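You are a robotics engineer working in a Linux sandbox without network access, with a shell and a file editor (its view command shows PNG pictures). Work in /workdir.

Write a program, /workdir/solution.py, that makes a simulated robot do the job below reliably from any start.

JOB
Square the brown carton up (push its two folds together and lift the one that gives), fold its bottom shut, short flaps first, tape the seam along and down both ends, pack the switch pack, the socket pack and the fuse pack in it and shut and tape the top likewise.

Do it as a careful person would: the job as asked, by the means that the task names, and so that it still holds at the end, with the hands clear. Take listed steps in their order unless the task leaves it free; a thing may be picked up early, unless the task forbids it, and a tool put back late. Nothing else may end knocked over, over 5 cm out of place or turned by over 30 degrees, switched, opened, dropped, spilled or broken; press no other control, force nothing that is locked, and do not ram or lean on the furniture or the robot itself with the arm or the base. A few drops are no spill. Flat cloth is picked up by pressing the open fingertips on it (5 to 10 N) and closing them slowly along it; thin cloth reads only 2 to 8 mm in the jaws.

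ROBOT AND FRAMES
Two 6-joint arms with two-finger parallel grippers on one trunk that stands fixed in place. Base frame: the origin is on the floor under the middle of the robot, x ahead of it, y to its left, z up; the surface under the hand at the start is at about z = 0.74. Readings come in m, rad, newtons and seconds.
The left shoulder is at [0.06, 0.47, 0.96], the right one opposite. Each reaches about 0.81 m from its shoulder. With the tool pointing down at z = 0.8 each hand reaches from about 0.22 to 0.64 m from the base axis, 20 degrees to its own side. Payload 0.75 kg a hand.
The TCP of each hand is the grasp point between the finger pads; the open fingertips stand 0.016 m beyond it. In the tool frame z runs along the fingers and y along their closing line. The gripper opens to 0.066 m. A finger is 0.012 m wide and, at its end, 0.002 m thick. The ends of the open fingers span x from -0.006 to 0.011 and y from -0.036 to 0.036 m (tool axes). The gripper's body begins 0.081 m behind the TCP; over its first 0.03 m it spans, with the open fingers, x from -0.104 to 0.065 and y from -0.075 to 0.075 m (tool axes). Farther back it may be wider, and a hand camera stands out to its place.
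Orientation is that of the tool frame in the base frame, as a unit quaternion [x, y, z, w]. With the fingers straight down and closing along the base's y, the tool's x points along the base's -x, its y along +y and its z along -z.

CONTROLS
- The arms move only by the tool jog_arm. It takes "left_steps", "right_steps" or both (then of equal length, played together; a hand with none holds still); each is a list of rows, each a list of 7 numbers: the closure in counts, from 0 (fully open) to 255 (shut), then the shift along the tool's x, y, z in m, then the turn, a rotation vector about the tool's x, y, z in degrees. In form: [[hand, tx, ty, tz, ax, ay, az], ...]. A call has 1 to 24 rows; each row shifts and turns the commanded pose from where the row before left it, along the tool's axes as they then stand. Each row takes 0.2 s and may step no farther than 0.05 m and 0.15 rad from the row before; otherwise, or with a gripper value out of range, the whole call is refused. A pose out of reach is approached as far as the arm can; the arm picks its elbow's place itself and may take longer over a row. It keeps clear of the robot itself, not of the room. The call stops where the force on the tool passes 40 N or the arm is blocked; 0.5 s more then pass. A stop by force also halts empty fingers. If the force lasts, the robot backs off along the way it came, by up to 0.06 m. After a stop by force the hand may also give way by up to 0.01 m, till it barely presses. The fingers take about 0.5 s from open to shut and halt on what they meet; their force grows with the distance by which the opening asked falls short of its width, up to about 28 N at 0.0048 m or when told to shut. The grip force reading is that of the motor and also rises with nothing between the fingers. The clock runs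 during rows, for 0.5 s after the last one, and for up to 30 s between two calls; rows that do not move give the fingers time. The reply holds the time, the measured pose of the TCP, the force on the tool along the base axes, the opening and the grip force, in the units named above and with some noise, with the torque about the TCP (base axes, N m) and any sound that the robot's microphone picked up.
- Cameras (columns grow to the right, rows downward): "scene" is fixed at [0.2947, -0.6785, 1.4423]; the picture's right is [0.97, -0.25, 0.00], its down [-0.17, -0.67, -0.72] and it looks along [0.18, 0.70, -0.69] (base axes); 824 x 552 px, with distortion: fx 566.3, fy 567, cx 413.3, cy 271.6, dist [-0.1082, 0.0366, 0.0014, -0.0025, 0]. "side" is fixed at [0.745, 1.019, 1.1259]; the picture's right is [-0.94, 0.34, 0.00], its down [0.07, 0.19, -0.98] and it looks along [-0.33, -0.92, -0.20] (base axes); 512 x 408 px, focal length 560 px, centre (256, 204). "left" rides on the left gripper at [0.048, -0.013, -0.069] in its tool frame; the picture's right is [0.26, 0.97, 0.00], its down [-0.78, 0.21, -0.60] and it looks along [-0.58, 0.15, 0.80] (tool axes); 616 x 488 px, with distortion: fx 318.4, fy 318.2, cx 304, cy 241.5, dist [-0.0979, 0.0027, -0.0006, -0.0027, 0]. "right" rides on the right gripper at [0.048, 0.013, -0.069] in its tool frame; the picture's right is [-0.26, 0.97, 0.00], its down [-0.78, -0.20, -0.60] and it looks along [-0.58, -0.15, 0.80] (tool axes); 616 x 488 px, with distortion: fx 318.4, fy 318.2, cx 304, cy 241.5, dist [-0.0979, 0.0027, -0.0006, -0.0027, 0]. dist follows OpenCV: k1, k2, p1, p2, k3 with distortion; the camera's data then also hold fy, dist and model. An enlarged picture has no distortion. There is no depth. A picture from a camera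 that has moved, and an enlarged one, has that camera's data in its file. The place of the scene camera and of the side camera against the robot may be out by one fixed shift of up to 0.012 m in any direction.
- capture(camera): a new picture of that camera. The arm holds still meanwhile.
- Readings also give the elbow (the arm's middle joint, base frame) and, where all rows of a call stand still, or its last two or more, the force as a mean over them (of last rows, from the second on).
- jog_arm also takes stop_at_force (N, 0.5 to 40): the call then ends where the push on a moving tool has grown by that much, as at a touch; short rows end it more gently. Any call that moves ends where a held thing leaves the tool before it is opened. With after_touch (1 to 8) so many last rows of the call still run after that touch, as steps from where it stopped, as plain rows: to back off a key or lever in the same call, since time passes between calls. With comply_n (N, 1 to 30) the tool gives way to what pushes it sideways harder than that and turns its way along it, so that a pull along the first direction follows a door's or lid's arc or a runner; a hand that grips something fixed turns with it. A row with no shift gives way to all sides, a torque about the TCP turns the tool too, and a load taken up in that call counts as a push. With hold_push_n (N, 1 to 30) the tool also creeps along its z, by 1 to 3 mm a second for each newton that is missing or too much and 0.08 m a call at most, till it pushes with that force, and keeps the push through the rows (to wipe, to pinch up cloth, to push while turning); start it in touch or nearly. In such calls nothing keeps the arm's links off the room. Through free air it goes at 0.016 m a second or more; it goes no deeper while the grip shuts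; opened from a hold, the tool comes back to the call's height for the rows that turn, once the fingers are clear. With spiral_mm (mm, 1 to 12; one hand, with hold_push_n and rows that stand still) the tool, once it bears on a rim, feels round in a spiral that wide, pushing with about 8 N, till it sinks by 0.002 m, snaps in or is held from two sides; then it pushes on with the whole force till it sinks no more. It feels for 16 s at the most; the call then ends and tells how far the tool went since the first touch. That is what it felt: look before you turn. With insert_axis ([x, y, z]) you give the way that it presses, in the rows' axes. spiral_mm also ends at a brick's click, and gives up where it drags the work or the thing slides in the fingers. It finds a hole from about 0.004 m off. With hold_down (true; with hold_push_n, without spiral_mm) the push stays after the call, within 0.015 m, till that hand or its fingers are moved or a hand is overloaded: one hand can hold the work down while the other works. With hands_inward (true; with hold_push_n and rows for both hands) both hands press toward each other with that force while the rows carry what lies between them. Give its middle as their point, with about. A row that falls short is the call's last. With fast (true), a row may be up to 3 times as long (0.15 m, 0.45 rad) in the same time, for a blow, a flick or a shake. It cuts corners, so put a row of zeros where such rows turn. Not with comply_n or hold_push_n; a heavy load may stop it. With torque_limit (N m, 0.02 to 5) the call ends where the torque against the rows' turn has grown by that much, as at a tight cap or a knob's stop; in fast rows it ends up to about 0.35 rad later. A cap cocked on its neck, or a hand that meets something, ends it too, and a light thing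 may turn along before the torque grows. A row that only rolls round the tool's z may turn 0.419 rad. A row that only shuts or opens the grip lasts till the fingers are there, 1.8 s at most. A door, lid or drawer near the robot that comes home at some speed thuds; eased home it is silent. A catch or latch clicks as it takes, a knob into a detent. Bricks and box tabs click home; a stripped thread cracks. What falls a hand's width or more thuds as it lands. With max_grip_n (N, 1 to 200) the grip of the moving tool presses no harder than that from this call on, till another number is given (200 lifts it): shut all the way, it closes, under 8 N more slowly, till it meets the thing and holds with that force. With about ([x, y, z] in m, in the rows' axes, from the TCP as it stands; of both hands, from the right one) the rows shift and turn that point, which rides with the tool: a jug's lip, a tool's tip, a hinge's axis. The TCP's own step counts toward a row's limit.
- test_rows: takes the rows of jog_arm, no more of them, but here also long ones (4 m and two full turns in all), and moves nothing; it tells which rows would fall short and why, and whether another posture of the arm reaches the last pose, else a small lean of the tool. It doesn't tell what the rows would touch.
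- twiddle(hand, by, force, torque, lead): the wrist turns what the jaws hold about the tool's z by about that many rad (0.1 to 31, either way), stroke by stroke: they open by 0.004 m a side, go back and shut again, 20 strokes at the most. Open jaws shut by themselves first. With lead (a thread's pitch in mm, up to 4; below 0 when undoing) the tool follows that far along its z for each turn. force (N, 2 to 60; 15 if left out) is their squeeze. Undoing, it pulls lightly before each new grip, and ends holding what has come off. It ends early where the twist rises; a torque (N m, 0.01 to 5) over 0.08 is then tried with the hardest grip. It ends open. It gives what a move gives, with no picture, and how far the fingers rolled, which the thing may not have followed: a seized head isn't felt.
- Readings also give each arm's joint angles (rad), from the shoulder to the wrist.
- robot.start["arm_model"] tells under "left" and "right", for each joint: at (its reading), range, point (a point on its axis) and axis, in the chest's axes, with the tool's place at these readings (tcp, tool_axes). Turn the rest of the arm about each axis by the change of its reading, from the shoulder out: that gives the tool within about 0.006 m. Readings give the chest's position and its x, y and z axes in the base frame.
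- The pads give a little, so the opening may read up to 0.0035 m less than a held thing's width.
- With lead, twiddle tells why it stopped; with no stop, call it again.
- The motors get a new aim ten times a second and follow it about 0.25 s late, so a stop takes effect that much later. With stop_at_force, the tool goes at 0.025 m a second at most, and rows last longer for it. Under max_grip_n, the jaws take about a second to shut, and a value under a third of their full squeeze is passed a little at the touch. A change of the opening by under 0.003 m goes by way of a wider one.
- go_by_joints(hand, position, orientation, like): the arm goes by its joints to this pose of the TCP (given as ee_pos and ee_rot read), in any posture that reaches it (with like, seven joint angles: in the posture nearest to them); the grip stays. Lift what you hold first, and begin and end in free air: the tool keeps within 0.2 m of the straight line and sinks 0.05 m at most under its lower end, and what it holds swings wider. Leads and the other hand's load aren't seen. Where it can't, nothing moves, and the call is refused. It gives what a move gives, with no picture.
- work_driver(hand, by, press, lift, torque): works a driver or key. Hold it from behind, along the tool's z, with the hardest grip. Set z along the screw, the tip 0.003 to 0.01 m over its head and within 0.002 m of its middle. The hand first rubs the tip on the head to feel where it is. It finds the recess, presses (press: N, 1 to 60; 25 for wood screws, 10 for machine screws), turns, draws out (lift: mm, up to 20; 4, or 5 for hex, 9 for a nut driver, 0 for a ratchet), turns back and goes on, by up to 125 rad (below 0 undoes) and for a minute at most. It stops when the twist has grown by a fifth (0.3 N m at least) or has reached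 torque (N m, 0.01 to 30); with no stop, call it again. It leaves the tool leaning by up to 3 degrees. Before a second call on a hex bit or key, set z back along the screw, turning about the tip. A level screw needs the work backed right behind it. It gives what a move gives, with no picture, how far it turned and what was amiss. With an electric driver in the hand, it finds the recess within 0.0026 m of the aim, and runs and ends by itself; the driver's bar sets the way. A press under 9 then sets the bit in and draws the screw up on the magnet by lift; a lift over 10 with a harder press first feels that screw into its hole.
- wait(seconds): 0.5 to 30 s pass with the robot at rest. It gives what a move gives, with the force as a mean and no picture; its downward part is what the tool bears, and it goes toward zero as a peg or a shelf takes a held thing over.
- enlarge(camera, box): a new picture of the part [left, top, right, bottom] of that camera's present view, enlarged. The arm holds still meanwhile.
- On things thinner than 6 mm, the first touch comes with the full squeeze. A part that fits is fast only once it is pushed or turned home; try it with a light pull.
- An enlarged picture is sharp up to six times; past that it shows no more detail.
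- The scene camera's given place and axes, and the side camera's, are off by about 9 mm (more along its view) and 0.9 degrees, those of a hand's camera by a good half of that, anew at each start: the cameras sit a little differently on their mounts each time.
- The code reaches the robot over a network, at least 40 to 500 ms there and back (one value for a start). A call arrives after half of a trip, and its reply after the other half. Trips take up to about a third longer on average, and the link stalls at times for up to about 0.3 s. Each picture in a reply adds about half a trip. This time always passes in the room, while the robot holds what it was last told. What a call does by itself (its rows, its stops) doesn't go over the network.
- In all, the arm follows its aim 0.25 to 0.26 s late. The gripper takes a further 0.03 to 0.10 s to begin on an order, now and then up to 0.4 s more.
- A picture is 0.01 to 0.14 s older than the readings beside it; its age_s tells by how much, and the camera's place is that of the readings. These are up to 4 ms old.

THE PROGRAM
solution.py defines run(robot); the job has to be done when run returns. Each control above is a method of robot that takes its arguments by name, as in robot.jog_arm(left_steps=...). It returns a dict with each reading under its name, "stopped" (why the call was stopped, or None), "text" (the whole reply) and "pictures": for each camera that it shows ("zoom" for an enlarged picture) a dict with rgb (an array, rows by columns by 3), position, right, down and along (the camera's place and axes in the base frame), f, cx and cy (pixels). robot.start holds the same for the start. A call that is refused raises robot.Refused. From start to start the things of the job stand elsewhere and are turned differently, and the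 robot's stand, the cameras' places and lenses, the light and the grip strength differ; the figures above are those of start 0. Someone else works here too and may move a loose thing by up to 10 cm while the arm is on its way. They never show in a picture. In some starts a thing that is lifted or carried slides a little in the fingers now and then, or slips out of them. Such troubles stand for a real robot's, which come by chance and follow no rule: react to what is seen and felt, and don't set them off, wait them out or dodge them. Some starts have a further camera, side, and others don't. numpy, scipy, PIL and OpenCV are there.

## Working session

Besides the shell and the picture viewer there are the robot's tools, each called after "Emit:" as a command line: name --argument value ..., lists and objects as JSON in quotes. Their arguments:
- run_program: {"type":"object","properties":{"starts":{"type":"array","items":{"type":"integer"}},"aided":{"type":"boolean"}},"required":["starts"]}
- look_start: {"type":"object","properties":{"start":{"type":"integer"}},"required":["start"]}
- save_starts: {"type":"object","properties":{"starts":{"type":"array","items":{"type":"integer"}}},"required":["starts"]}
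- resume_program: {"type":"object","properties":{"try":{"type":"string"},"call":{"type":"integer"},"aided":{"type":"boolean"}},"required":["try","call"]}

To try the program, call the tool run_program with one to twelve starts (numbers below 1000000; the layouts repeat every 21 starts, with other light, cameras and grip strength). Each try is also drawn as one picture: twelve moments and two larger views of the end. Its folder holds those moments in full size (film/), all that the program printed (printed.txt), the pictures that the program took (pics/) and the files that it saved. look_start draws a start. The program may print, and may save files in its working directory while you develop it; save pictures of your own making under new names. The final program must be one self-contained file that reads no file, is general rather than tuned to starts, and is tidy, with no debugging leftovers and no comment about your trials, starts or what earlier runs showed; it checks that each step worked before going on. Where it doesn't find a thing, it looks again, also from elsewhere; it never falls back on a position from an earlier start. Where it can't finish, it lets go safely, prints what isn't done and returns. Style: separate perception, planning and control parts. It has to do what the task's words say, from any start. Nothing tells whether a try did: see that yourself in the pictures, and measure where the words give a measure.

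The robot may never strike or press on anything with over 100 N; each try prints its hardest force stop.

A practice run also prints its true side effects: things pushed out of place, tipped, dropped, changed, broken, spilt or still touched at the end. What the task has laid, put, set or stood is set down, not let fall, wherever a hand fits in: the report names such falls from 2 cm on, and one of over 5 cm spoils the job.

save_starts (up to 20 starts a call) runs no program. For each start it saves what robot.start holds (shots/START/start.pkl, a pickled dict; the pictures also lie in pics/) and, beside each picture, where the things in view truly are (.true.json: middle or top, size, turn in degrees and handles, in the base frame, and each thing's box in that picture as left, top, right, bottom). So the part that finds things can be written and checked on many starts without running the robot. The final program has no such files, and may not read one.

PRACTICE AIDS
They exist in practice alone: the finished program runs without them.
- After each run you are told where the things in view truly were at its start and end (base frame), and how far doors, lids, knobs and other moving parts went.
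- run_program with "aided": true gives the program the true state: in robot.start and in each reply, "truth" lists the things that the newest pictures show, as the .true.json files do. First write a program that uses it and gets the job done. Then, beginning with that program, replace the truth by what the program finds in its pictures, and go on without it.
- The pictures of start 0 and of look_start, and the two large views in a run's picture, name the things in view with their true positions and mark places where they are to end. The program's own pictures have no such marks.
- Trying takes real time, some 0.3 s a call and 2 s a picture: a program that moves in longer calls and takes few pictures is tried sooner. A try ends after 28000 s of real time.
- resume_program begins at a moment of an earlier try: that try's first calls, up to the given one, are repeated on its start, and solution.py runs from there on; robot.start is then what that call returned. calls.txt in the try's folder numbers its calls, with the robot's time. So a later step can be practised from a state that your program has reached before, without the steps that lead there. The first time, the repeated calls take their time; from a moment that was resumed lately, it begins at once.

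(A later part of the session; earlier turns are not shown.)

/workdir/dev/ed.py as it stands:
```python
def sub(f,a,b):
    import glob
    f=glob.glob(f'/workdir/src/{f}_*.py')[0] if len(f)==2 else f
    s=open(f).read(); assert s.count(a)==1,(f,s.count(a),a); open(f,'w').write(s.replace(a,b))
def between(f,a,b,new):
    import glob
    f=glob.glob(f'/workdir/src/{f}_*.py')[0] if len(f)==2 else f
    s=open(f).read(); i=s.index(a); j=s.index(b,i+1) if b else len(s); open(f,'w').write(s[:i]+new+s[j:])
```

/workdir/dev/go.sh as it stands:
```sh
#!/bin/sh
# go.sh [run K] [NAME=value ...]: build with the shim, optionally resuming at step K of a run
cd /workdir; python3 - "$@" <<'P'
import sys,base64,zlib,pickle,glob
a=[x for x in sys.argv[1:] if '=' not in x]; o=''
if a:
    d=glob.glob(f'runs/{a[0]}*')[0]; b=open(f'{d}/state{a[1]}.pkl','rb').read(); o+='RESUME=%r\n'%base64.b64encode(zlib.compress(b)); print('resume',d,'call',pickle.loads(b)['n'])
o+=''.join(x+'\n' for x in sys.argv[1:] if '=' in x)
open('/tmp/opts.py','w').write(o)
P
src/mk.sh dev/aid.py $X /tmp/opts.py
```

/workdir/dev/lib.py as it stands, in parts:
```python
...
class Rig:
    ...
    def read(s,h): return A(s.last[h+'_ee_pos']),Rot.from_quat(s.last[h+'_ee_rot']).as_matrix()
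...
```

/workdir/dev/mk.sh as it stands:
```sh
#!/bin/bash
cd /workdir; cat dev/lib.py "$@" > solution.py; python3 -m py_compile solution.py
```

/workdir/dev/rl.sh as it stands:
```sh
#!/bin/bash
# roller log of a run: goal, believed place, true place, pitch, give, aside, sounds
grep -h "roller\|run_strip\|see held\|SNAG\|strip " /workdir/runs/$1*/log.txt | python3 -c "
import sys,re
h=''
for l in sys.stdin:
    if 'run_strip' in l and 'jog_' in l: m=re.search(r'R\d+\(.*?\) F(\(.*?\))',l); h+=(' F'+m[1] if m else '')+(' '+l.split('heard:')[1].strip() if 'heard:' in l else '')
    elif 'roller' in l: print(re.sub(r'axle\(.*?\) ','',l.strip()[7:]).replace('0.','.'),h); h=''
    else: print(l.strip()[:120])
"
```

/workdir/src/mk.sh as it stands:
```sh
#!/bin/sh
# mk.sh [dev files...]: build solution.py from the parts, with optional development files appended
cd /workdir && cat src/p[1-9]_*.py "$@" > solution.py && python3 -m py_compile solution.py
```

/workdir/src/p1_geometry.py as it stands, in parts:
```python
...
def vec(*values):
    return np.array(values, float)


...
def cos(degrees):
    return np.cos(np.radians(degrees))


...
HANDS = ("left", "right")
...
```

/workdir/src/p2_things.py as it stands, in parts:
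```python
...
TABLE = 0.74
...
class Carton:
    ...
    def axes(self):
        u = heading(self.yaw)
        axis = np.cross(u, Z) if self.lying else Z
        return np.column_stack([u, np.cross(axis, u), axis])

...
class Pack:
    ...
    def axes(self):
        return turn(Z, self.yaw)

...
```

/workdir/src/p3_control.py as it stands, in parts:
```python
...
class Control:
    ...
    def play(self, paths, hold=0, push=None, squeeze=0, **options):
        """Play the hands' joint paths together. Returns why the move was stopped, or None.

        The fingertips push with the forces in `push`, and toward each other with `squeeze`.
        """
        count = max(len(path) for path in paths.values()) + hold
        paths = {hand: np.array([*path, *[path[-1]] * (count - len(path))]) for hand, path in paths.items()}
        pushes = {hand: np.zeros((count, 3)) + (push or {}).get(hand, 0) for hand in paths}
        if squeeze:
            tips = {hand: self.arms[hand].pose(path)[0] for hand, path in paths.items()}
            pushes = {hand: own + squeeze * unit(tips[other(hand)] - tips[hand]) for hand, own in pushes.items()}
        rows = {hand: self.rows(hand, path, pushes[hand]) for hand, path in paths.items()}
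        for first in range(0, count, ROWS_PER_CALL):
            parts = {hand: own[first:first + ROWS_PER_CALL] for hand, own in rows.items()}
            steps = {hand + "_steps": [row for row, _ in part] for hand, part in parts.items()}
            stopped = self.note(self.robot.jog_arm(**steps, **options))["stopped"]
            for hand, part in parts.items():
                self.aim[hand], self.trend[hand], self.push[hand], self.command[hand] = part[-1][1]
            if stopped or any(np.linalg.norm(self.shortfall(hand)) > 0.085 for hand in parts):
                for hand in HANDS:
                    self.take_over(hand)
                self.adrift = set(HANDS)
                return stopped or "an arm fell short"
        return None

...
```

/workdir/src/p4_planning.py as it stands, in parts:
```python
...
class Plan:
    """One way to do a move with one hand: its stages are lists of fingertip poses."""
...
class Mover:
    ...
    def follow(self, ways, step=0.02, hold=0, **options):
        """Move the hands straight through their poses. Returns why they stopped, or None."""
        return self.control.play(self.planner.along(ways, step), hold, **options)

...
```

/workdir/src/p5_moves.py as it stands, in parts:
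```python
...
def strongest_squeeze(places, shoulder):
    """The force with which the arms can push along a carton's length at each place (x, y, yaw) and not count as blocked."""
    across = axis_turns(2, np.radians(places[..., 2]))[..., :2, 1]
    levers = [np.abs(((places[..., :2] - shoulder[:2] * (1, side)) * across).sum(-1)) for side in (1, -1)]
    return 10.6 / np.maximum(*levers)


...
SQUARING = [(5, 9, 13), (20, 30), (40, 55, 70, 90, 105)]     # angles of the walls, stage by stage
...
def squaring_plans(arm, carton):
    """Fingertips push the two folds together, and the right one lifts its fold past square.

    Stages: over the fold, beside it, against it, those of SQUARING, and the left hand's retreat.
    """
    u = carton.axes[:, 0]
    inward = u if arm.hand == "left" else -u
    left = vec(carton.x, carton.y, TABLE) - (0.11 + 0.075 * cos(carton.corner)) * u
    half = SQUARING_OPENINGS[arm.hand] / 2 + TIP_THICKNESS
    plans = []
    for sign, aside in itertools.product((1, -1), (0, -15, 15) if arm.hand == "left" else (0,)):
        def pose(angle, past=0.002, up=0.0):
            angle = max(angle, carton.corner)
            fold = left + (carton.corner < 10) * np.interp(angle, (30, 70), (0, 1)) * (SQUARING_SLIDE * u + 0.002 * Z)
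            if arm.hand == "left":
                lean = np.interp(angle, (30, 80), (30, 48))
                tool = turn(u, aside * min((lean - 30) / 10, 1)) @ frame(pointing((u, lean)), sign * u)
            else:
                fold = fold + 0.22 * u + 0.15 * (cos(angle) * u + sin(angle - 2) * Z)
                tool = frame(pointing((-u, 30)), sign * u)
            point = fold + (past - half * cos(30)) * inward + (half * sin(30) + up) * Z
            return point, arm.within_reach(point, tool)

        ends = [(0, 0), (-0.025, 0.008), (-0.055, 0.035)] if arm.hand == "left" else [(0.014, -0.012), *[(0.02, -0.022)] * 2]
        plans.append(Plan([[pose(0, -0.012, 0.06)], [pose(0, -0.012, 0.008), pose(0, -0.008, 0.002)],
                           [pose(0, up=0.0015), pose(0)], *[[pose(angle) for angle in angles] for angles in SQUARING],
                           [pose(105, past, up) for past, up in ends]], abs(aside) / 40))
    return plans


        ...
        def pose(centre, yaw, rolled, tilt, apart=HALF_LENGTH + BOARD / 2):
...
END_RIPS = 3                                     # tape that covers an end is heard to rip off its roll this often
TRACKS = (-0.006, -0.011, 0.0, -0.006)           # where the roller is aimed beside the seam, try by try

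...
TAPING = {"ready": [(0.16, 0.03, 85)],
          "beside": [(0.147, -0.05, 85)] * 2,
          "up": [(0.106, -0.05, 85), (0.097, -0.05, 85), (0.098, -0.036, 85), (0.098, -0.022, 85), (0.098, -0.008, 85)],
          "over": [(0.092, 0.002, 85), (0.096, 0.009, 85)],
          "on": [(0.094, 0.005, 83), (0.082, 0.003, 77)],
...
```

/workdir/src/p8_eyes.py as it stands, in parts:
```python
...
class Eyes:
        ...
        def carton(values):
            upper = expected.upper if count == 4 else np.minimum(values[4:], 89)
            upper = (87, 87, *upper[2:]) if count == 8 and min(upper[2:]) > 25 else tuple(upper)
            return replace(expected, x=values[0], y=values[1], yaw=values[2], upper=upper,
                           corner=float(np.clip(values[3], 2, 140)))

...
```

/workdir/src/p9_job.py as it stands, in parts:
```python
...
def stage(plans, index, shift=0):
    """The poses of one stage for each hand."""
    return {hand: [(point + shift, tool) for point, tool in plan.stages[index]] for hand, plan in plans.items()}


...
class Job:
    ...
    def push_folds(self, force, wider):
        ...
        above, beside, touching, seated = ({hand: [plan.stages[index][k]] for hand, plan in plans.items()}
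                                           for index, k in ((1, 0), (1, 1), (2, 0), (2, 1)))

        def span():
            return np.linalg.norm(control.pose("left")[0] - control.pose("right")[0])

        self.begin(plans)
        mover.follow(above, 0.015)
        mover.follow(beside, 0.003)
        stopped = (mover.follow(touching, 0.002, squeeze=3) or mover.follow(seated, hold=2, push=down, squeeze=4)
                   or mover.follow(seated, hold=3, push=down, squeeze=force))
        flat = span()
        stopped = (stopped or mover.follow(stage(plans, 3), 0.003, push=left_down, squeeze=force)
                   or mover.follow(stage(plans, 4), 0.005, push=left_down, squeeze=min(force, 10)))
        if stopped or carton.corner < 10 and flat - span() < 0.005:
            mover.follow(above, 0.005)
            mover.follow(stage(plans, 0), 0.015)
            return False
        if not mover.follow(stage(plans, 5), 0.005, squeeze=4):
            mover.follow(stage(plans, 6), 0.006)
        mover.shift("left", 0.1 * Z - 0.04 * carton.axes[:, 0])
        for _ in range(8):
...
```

```bash
cd /workdir && python3 - <<'E'
exec(open('dev/ed.py').read())
sub('p3','''            tips = {hand: self.arms[hand].pose(path)[0] for hand, path in paths.items()}
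''','''            tips = {hand: self.arms[hand].pose(paths.get(hand, self.aim[hand]))[0] for hand in HANDS}
''')
sub('p5','return 10.6 / np.maximum(*levers)','return 10.2 / np.maximum(*levers)')
sub('p5','''    Stages: over the fold, beside it, against it, those of SQUARING, and the left hand's retreat.
    """
    u = carton.axes[:, 0]
    inward = u if arm.hand == "left" else -u
    left = vec(carton.x, carton.y, TABLE) - (0.11 + 0.075 * cos(carton.corner)) * u
''','''    The left one is stood on the table beside its fold, and the right one slides the carton against it.
    Stages: over the fold, beside it, against it, those of SQUARING, and the left hand's retreat.
    """
    u = carton.axes[:, 0]
    inward, before, lowest = (u, 0.001, -0.001) if arm.hand == "left" else (-u, -0.015, 0.002)
    left = vec(carton.x, carton.y, TABLE) - (0.117 + 0.075 * cos(carton.corner)) * u
''')
sub('p5','''        plans.append(Plan([[pose(0, -0.012, 0.06)], [pose(0, -0.012, 0.008), pose(0, -0.008, 0.002)],
                           [pose(0, up=0.0015), pose(0)], *[[pose(angle) for angle in angles] for angles in SQUARING],
''','''        plans.append(Plan([[pose(0, before - 0.004, 0.06)], [pose(0, before - 0.004, 0.008), pose(0, before, lowest)],
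                           [pose(0, up=0.75 * lowest), pose(0)],
                           *[[pose(angle) for angle in angles] for angles in SQUARING],
''')
sub('p9','''        mover.follow(beside, 0.003)
        stopped = (mover.follow(touching, 0.002, squeeze=3) or mover.follow(seated, hold=2, push=down, squeeze=4)
                   or mover.follow(seated, hold=3, push=down, squeeze=force))
        flat = span()
        stopped = (stopped or mover.follow(stage(plans, 3), 0.003, push=left_down, squeeze=force)
''','''        mover.follow(beside, 0.003, 1, push=left_down)
        stopped = (mover.follow(touching, 0.002, push=left_down, squeeze=3)
                   or mover.follow(seated, hold=2, push=down, squeeze=4) or span() < span(control.aimed) - 0.008
                   or mover.follow(seated, hold=3, push=down, squeeze=force))
        flat = span()
        stopped = (stopped or mover.follow({"right": plans["right"].stages[3]}, 0.003, squeeze=force)
''')
sub('p9','''        def span():
            return np.linalg.norm(control.pose("left")[0] - control.pose("right")[0])
''','''        def span(pose=control.pose):
            return np.linalg.norm(pose("left")[0] - pose("right")[0])
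''')
E
cat dev/grid.py; grep -h -A6 "push_folds:2189" runs/076_start{15,22,32}*/log.txt | cut -c1-170; dev/rl.sh 076_start32 | head -60
```

```text
exec(open('/workdir/dev/dbg.py').read())
job=upto(12,7); S=job.scene; C=S.carton; arm=job.arms['right']; S.gun=replace(S.gun,y=-.6); packs=S.packs; S.packs={}
def m(f):
    try: r=f()
    except Failure: return ' --'
    if not r: return ' --'
    r=r.values() if isinstance(r,dict) else [r]
    return '%3d'%(100*min(joint_margin(p.path).min() for p in r))
def tape(c):
    worst=1
    for d in ((0,0,0),(-.008,-.02,0),(0,-0.005,0),(.012,-.02,0)):
        p=taping_plan(c,GUN_GRIP); P,T=interpolate([x for s in p.stages for x in s]); P=P+c.axes@vec(*d)
        worst=min(worst,max(np.nan_to_num(joint_margin(arm.joints(P,T,f)).min(),nan=-1) for f in (False,True)))
    return '%3d'%(100*worst) if worst>0 else ' --'
def sw(c,long,goal):
    S.carton=c; return m(lambda:job.both(lambda a:flap_plans(a,c,long,goal),[f"carton upper flap {k}" for k in ((2,3) if long else (0,1))],("carton",),(0,0),-.012))
def place(c,name):
    S.carton=c; p=packs[name]; return '%3d'%sum(job.placing(p,pack_slots(S,p),g) is not None for g,_ in pack_grips(p))
print('yaw dx dy | shortB longB tapeB turn splS splL sw so fu shortT tuck longT tapeT')
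for yaw in map(int,sys.argv[1:]):
  for dx,dy in eval(os.environ.get("D","((0,0),(0,15),(0,30),(0,45),(-15,15),(15,15))")):
    c=replace(C,x=.38+dx/1000,y=-.09+dy/1000,yaw=yaw); b=replace(c,lower=OPEN_FLAPS,upper=OPEN_FLAPS); o=[sw(b,False,158),sw(replace(b,upper=(88,88,0,0)),True,94),tape(b)]
    S.carton=b2=replace(b,upper=SHUT_FLAPS); g=replace(c,upper=OPEN_FLAPS)
    o+=[max(m(lambda:job.both(lambda a:turning_plans(a,b2,g,r),("carton",),(),(0,OPEN),-.008)) for r in (180,-180))]
    o+=[sw(g,False,-105),sw(replace(c,upper=(-60,-60,0,0)),True,-34)]+[place(c,n) for n in PACK_SIZES]+[sw(c,False,104)]
    S.carton=t=replace(c,upper=(58,60,-17,-15)); o+=[m(lambda:job.both(lambda a:tucking_plans(a,t),[f"carton upper flap {k}" for k in (0,1,3)],("carton",),(0,OPEN),-.015)),sw(replace(c,upper=(88,77,-17,22)),True,94),tape(c)]
    print('%3d %3d %3d |'%(yaw,dx,dy),*o,flush=True)
78 t188 jog_ push_folds:2189<square L3(368 -28 744) F(-6 8 4) w0 R3(338 -420 749) F(-4 -0 4) w9 | (352 -224 746) y-95 h-0 u0 c2 (0 -0 0 0)
79 t190 jog_ push_folds:2190<square L6(365 -37 744) F(-10 17 5) w0 R6(335 -413 746) F(2 -8 3) w9 | (353 -224 746) y-95 h-0 u0 c2 (0 -0 0 0)
80 t191 jog_ push_folds:2190<square L3(367 -38 744) F(-4 13 12) w0 R3(335 -413 745) F(-3 -8 12) w9 | (354 -224 746) y-95 h-0 u0 c2 (0 -0 0 0)
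81 t193 jog_ push_folds:2191<square L4(368 -39 744) F(-4 33 10) w0 R4(335 -412 744) F(-5 -26 3) w6 | (354 -225 746) y-95 h-0 u0 c2 (0 -0 0 0)
82 t196 jog_ push_folds:2193<square L10(369 -39 744) F(-5 32 5) w0 R10(339 -409 774) F(1 -27 -3) w7 | (357 -224 760) y-95 h-0 u0 c13 (0 -0 0 0)
83 t198 jog_ push_folds:2194<square L10(369 -39 743) F(-3 16 6) w0 R10(341 -394 817) F(-4 -13 -1) w8 | (359 -216 782) y-95 h-0 u0 c30 (0 -0 0 0)
84 t204 jog_ push_folds:2199<square L24(361 -91 748) F(3 -1 1) w0 R24(343 -327 892) F(-6 -4 -0) w9 | (355 -209 822) y-94 h-0 u-2 c89 (0 -0 0 0)
--
87 t193 jog_ push_folds:2189<square L3(360 55 743) F(-4 5 4) w0 R3(349 -339 746) F(-6 -0 4) w11 | (355 -143 746) y-92 h-0 u0 c2 (0 -0 0 0)
88 t195 jog_ push_folds:2190<square L6(358 44 745) F(-6 13 6) w0 R6(352 -332 745) F(-6 -6 4) w10 | (355 -141 746) y-92 h-0 u0 c2 (0 -0 0 0)
89 t196 jog_ push_folds:2190<square L3(358 44 742) F(-5 11 11) w0 R3(352 -332 745) F(-4 -8 8) w10 | (355 -141 746) y-92 h-0 u0 c2 (0 -0 0 0)
90 t197 jog_ push_folds:2191<square L4(359 43 742) F(-4 29 8) w0 R4(352 -331 744) F(-6 -25 9) w8 | (355 -142 746) y-92 h-0 u0 c2 (0 -0 0 0)
91 t200 jog_ push_folds:2193<square L11(359 43 742) F(1 23 4) w0 R11(352 -328 773) F(2 -23 -4) w8 | (355 -141 760) y-92 h-0 u0 c12 (0 -0 0 0)
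92 t203 jog_ push_folds:2194<square L10(360 43 742) F(-2 13 6) w0 R10(354 -313 816) F(-2 -11 -2) w9 | (356 -133 781) y-92 h-0 u0 c30 (0 -0 0 0)
93 t208 jog_ push_folds:2199<square L24(355 -7 746) F(1 -2 1) w0 R24(352 -248 891) F(-5 -5 4) w11 | (353 -125 821) y-92 h-0 u-2 c87 (0 -0 0 0)
--
79 t175 jog_ push_folds:2189<square L3(402 91 743) F(-6 5 3) w0 R3(350 -300 743) F(-4 -2 4) w10 | (372 -100 746) y-97 h-0 u-0 c2 (0 -0 0 0)
80 t177 jog_ push_folds:2190<square L6(401 81 745) F(-8 10 5) w0 R6(352 -291 744) F(-6 -6 6) w9 | (372 -102 746) y-97 h-0 u-0 c2 (0 -0 0 0)
81 t178 jog_ push_folds:2190<square L3(401 80 742) F(-3 7 8) w0 R3(352 -291 743) F(-7 -10 12) w9 | (373 -102 746) y-97 h-0 u-0 c2 (0 -0 0 0)
82 t180 jog_ push_folds:2191<square L4(401 80 742) F(-8 32 8) w0 R4(352 -290 743) F(-12 -24 8) w6 | (373 -103 746) y-97 h-0 u-0 c2 (0 -0 0 0)
83 t182 jog_ push_folds:2193<square L11(401 79 742) F(-4 28 3) w0 R11(352 -287 772) F(-6 -24 -4) w6 | (373 -102 761) y-97 h-0 u-0 c13 (0 -0 0 0)
84 t185 jog_ push_folds:2194<square L10(402 79 741) F(-2 14 6) w0 R10(357 -272 816) F(-2 -12 -2) w8 | (376 -93 782) y-97 h-0 u-0 c32 (0 -0 0 0)
85 t190 jog_ push_folds:2199<square L24(390 29 746) F(-0 1 2) w0 R24(362 -208 890) F(-5 -6 3) w10 | (373 -86 821) y-97 h-0 u-2 c87 (0 -0 0 0)
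165 see held n2 q[0.77] 1s (-0 3 -3)(-1 11 -1)
(.147, -.05, 85) (147 -4 -51) true(143 -3 -47) p85 give (0 0 0) aside -7  F(1 -1 -1)
(.147, -.05, 85) (146 -6 -53) true(141 -4 -49) p86 give (0 0 0) aside -7  F(12 6 -0)
(.106, -.05, 85) (126 -11 -52) true(124 -8 -50) p82 give (2 0 0) aside -4  F(14 3 -2)
(.097, -.05, 85) (126 -7 -53) true(125 -6 -51) p77 give (16 0 0) aside -1  F(14 2 -1) F(14 2 -2) F(12 0 -3)
(.098, -.036, 85) (126 -6 -39) true(124 -4 -38) p77 give (16 0 0) aside -1  F(-3 -8 -9) rip
(.098, -.022, 85) (126 -6 -24) true(123 -4 -22) p78 give (16 0 0) aside -1  F(-5 -9 -10)
(.098, -.008, 85) (126 -6 -11) true(124 -5 -9) p77 give (17 0 0) aside -1  F(-3 -9 -10) rip
SNAG the tape does not take |rr (126 -6 -11) (17 0 0) true(124 -5 -9) p77 axle(-1 -0)
188 see held n2 q[0.68] 1s (1 -3 -9)(-3 9 1)
(.147, -.05, 85) (147 -10 -51) true(141 -9 -45) p87 give (0 0 0) aside -12  F(2 0 -1)
(.147, -.05, 85) (145 -10 -53) true(138 -9 -47) p88 give (0 0 0) aside -12  F(11 5 -1)
(.106, -.05, 85) (126 -14 -52) true(125 -12 -47) p84 give (1 0 0) aside -10  F(14 2 -1)
(.097, -.05, 85) (126 -12 -53) true(123 -11 -49) p80 give (13 0 0) aside -7  F(13 1 -1) F(15 2 -2) rip F(15 1 -1)
(.098, -.036, 85) (126 -12 -39) true(124 -12 -35) p80 give (13 0 0) aside -6  F(-4 -9 -9) rip
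(.098, -.022, 85) (126 -10 -23) true(124 -10 -20) p80 give (13 0 0) aside -6  F(-4 -8 -10)
(.098, -.008, 85) (126 -11 -10) true(123 -9 -6) p81 give (13 0 0) aside -6  F(-5 -9 -10) rip
(.092, .002, 85) (106 -5 4) true(117 -4 8) p81 give (0 0 0) aside -10  F(-6 -7 -9) rip
(.096, .009, 85) (102 -8 10) true(107 -7 13) p83 give (0 0 0) aside -12  F(1 1 -7)
(.094, .005, 83) (95 -8 12) true(87 -6 14) p86 give (0 0 2) aside -14  F(10 5 4)
(.082, .003, 77) (87 -7 12) true(77 -5 14) p80 give (0 0 2) aside -17  F(8 6 4) rip
(.068, .003, 72) (73 -10 12) true(63 -7 14) p75 give (0 0 1) aside -17  F(7 6 4) rip
(.05, .002, 70) (56 -11 12) true(47 -9 14) p72 give (0 0 1) aside -17  F(7 6 5) rip
(.028, .002, 70) (35 -12 12) true(28 -10 14) p71 give (0 0 1) aside -17  F(1 -2 -1) rip
(0, .001, 65) (7 -8 12) true(2 -9 14) p66 give (0 0 1) aside -19  F(-2 -7 -1) rip
(-.03, 0, 60) (-23 -10 12) true(-30 -11 14) p61 give (0 0 1) aside -19  F(0 -7 -1) rip, rip
(-.06, -.001, 52) (-52 -12 12) true(-58 -13 12) p53 give (0 0 1) aside -19  F(1 -6 0) rip
(-.09, -.002, 45) (-82 -12 12) true(-84 -14 13) p44 give (0 0 3) aside -18  F(1 -10 -1)
(-.107, -.002, 42) (-98 -12 11) true(-97 -13 13) p40 give (0 0 3) aside -17  F(2 -10 -0)
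(-.121, 0, 40) (-121 -15 4) true(-131 -17 -2) p43 give (0 0 3) aside -15  rip F(1 -8 -6)
(-.14, -.007, 37) (-139 -15 -7) true(-148 -15 -12) p40 give (0 0 3) aside -12  F(2 -13 -8)
(-.112, -.007, 36) (-126 -10 -13) true(-130 -10 -28) p44 give (-16 0 3) aside -10  F(-3 16 -3) F(-5 15 -3) F(-5 15 -2) F(-4 16 -3)
(-.105, -.007, 35) (-126 -11 -14) true(-129 -10 -32) p45 give (-19 0 3) aside -10  F(-5 16 -3) rip
(-.105, -.012, 35) (-126 -11 -19) true(-130 -7 -37) p45 give (-20 0 3) aside -10  F(-5 16 -2)
(-.105, -.017, 35) (-126 -11 -24) true(-130 -8 -42) p45 give (-20 0 3) aside -10  F(-6 7 -1) rip
(-.105, -.022, 35) (-126 -11 -27) true(-129 -7 -44) p45 give (-20 0 3) aside -10  F(-4 2 0)
(-.105, -.027, 35) (-126 -11 -31) true(-129 -8 -49) p45 give (-20 0 3) aside -10  F(-4 4 -0)
(-.105, -.032, 35) (-126 -11 -36) true(-129 -8 -53) p45 give (-20 0 3) aside -10  F(-4 4 -0)
(-.105, -.037, 35) (-126 -11 -42) true(-129 -8 -59) p45 give (-20 0 3) aside -10  F(-5 3 0)
(-.105, -.042, 35) (-126 -11 -47) true(-129 -7 -64) p45 give (-20 0 3) aside -9  F(-5 4 -1)
(-.105, -.047, 35) (-126 -10 -52) true(-129 -8 -69) p45 give (-20 0 3) aside -10  F(-5 4 0)
(-.126, -.046, 60) (-139 -7 -45) true(-148 -5 -53) p69 give (-20 0 3) aside -13  F(-2 13 -0) snap
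(-.16, -.04, 62) (-160 -12 -41) true(-169 -8 -47) p71 give (-20 0 3) aside -12  F(-0 -11 -7)
(-.165, .07, 66) (-167 -11 69) true(-174 -6 65) p75 give (-20 0 3) aside -12  F(-3 -12 -12)
strip |rrr|r|rrrr|rrrr||||r||r|||||||s (-20 0 3) lateral -14 -5
316 see held n2 q[0.78] 0s (-0 1 1)(0 0 -0) err(2 1 -3) err(0 0 -2)
370 see held n2 q[0.63] 0s (3 1 -3)(-1 -1 -1) err(-3 5 -0) err(-1 1 -1)
393 see held n2 q[0.36] 0s (1 -2 -3)(-1 -0 0) err(1 2 -0) err(-1 1 -3)
500 see held n2 q[0.84] 1s (-0 1 -2)(1 10 -0)
(.147, -.05, 85) (146 -5 -51) true(145 -5 -47) p85 give (0 0 0) aside -6  F(1 -0 -1)
(.147, -.05, 85) (145 -8 -53) true(147 -6 -49) p84 give (0 0 0) aside -5  F(6 4 -5)
(.106, -.05, 85) (126 -6 -53) true(126 -5 -50) p81 give (7 0 0) aside -5  F(13 4 -5) F(13 4 -4)
(.097, -.05, 85) (126 -7 -51) true(125 -5 -49) p76 give (21 0 0) aside -4  F(12 1 -4) rip F(10 -1 -6) F(0 -9 -8)
(.098, -.036, 85) (126 -6 -39) true(123 -4 -37) p76 give (21 0 0) aside -4  F(4 -2 -11) rip
(.098, -.022, 85) (126 -6 -26) true(126 -5 -24) p76 give (21 0 0) aside -4  F(5 -3 -10)
(.098, -.008, 85) (126 -7 -13) true(125 -5 -10) p76 give (20 0 0) aside -3  F(5 -3 -10) rip
(.092, .002, 85) (102 -3 1) true(123 -1 2) p77 give (0 0 0) aside -5  F(-5 -6 -7)
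(.096, .009, 85) (101 -5 9) true(114 -4 10) p80 give (0 0 0) aside -6  F(1 -0 -7)
(.094, .005, 83) (95 -0 12) true(97 -1 13) p81 give (0 0 1) aside -10  F(7 4 2) rip
(.082, .003, 77) (86 -4 12) true(87 -5 12) p75 give (0 0 1) aside -11  F(7 6 3) rip
```

```bash
cd /workdir && python3 - <<'E'
exec(open('dev/ed.py').read())
sub('p5','TRACKS = (-0.006, -0.011, 0.0, -0.006)           #','TRACKS = (-0.004, -0.004, -0.009, 0.001)         #')
sub('p5','''          "beside": [(0.147, -0.05, 85)] * 2,
          "up": [(0.106, -0.05, 85), (0.097, -0.05, 85), (0.098, -0.036, 85), (0.098, -0.022, 85), (0.098, -0.008, 85)],
''','''          "beside": [(0.147, -0.048, 87)] * 2,
          "up": [(0.106, -0.048, 88), (0.097, -0.048, 90), (0.098, -0.036, 88), (0.098, -0.022, 87), (0.098, -0.008, 86)],
''')
E
src/mk.sh && export OMP_NUM_THREADS=1 && (D="[(0,0),(0,20),(4,22),(0,40),(60,0),(40,40)]" python3 dev/grid.py -43 -40 -34 &  dev/go.sh TRUST=True; wait)
```

```text
yaw dx dy | shortB longB tapeB turn splS splL sw so fu shortT tuck longT tapeT
-43   0   0 |  29  16  33  17  36  48  14  22   0  19  28  21  31
-43   0  20 |  28  19  12  17  29  51  22  36   6  15  25  18  30
-43   4  22 |  28  19   9  16  28  41  22  36   6  15  24  19  31
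-43   0  40 |  29  21  --  17  30  53  32  46  10  13  22  21  14
-43  60   0 |  29  20  26   7  20  39   4   4   0  19  23  21  39
-43  40  40 |  28  23  --  11  25  41  20  34   6  17  17  24  17
-40   0   0 |  28  16  45   1  30  49  14  22   0  23  27  25  35
-40   0  20 |  29  17  29  23  28  51  20  34   6  19  24  17  33
-40   4  22 |  28  18  27  23  25  51  20  34   6  19  24  18  34
-40   0  40 |  29  20   6  23  26  52  32  46  10  16  24  20  33
-40  60   0 |  29  22  39  12  24  39   4   4   0  25  24  22  40
-40  40  40 |  28  22   1  15  26  42  20  32   4  17  23  24  38
-34   0   0 |  28  18  60  15  26  50  12  18   0  26  24  16  37
-34   0  20 |  29  19  52  15  26  51  20  34   4  26  25  18  38
-34   4  22 |  29  19  51  14  26  52  20  34   4  26  25  19  39
-34   0  40 |  28  20  38  14  26  52  30  44  10  24  24  20  40
-34  60   0 |  29  27  39  --  28  29   4   4   0  27  23  26  37
-34  40  40 |  28  25  36  --  26  56  20  32   4  26  23  24  41
```

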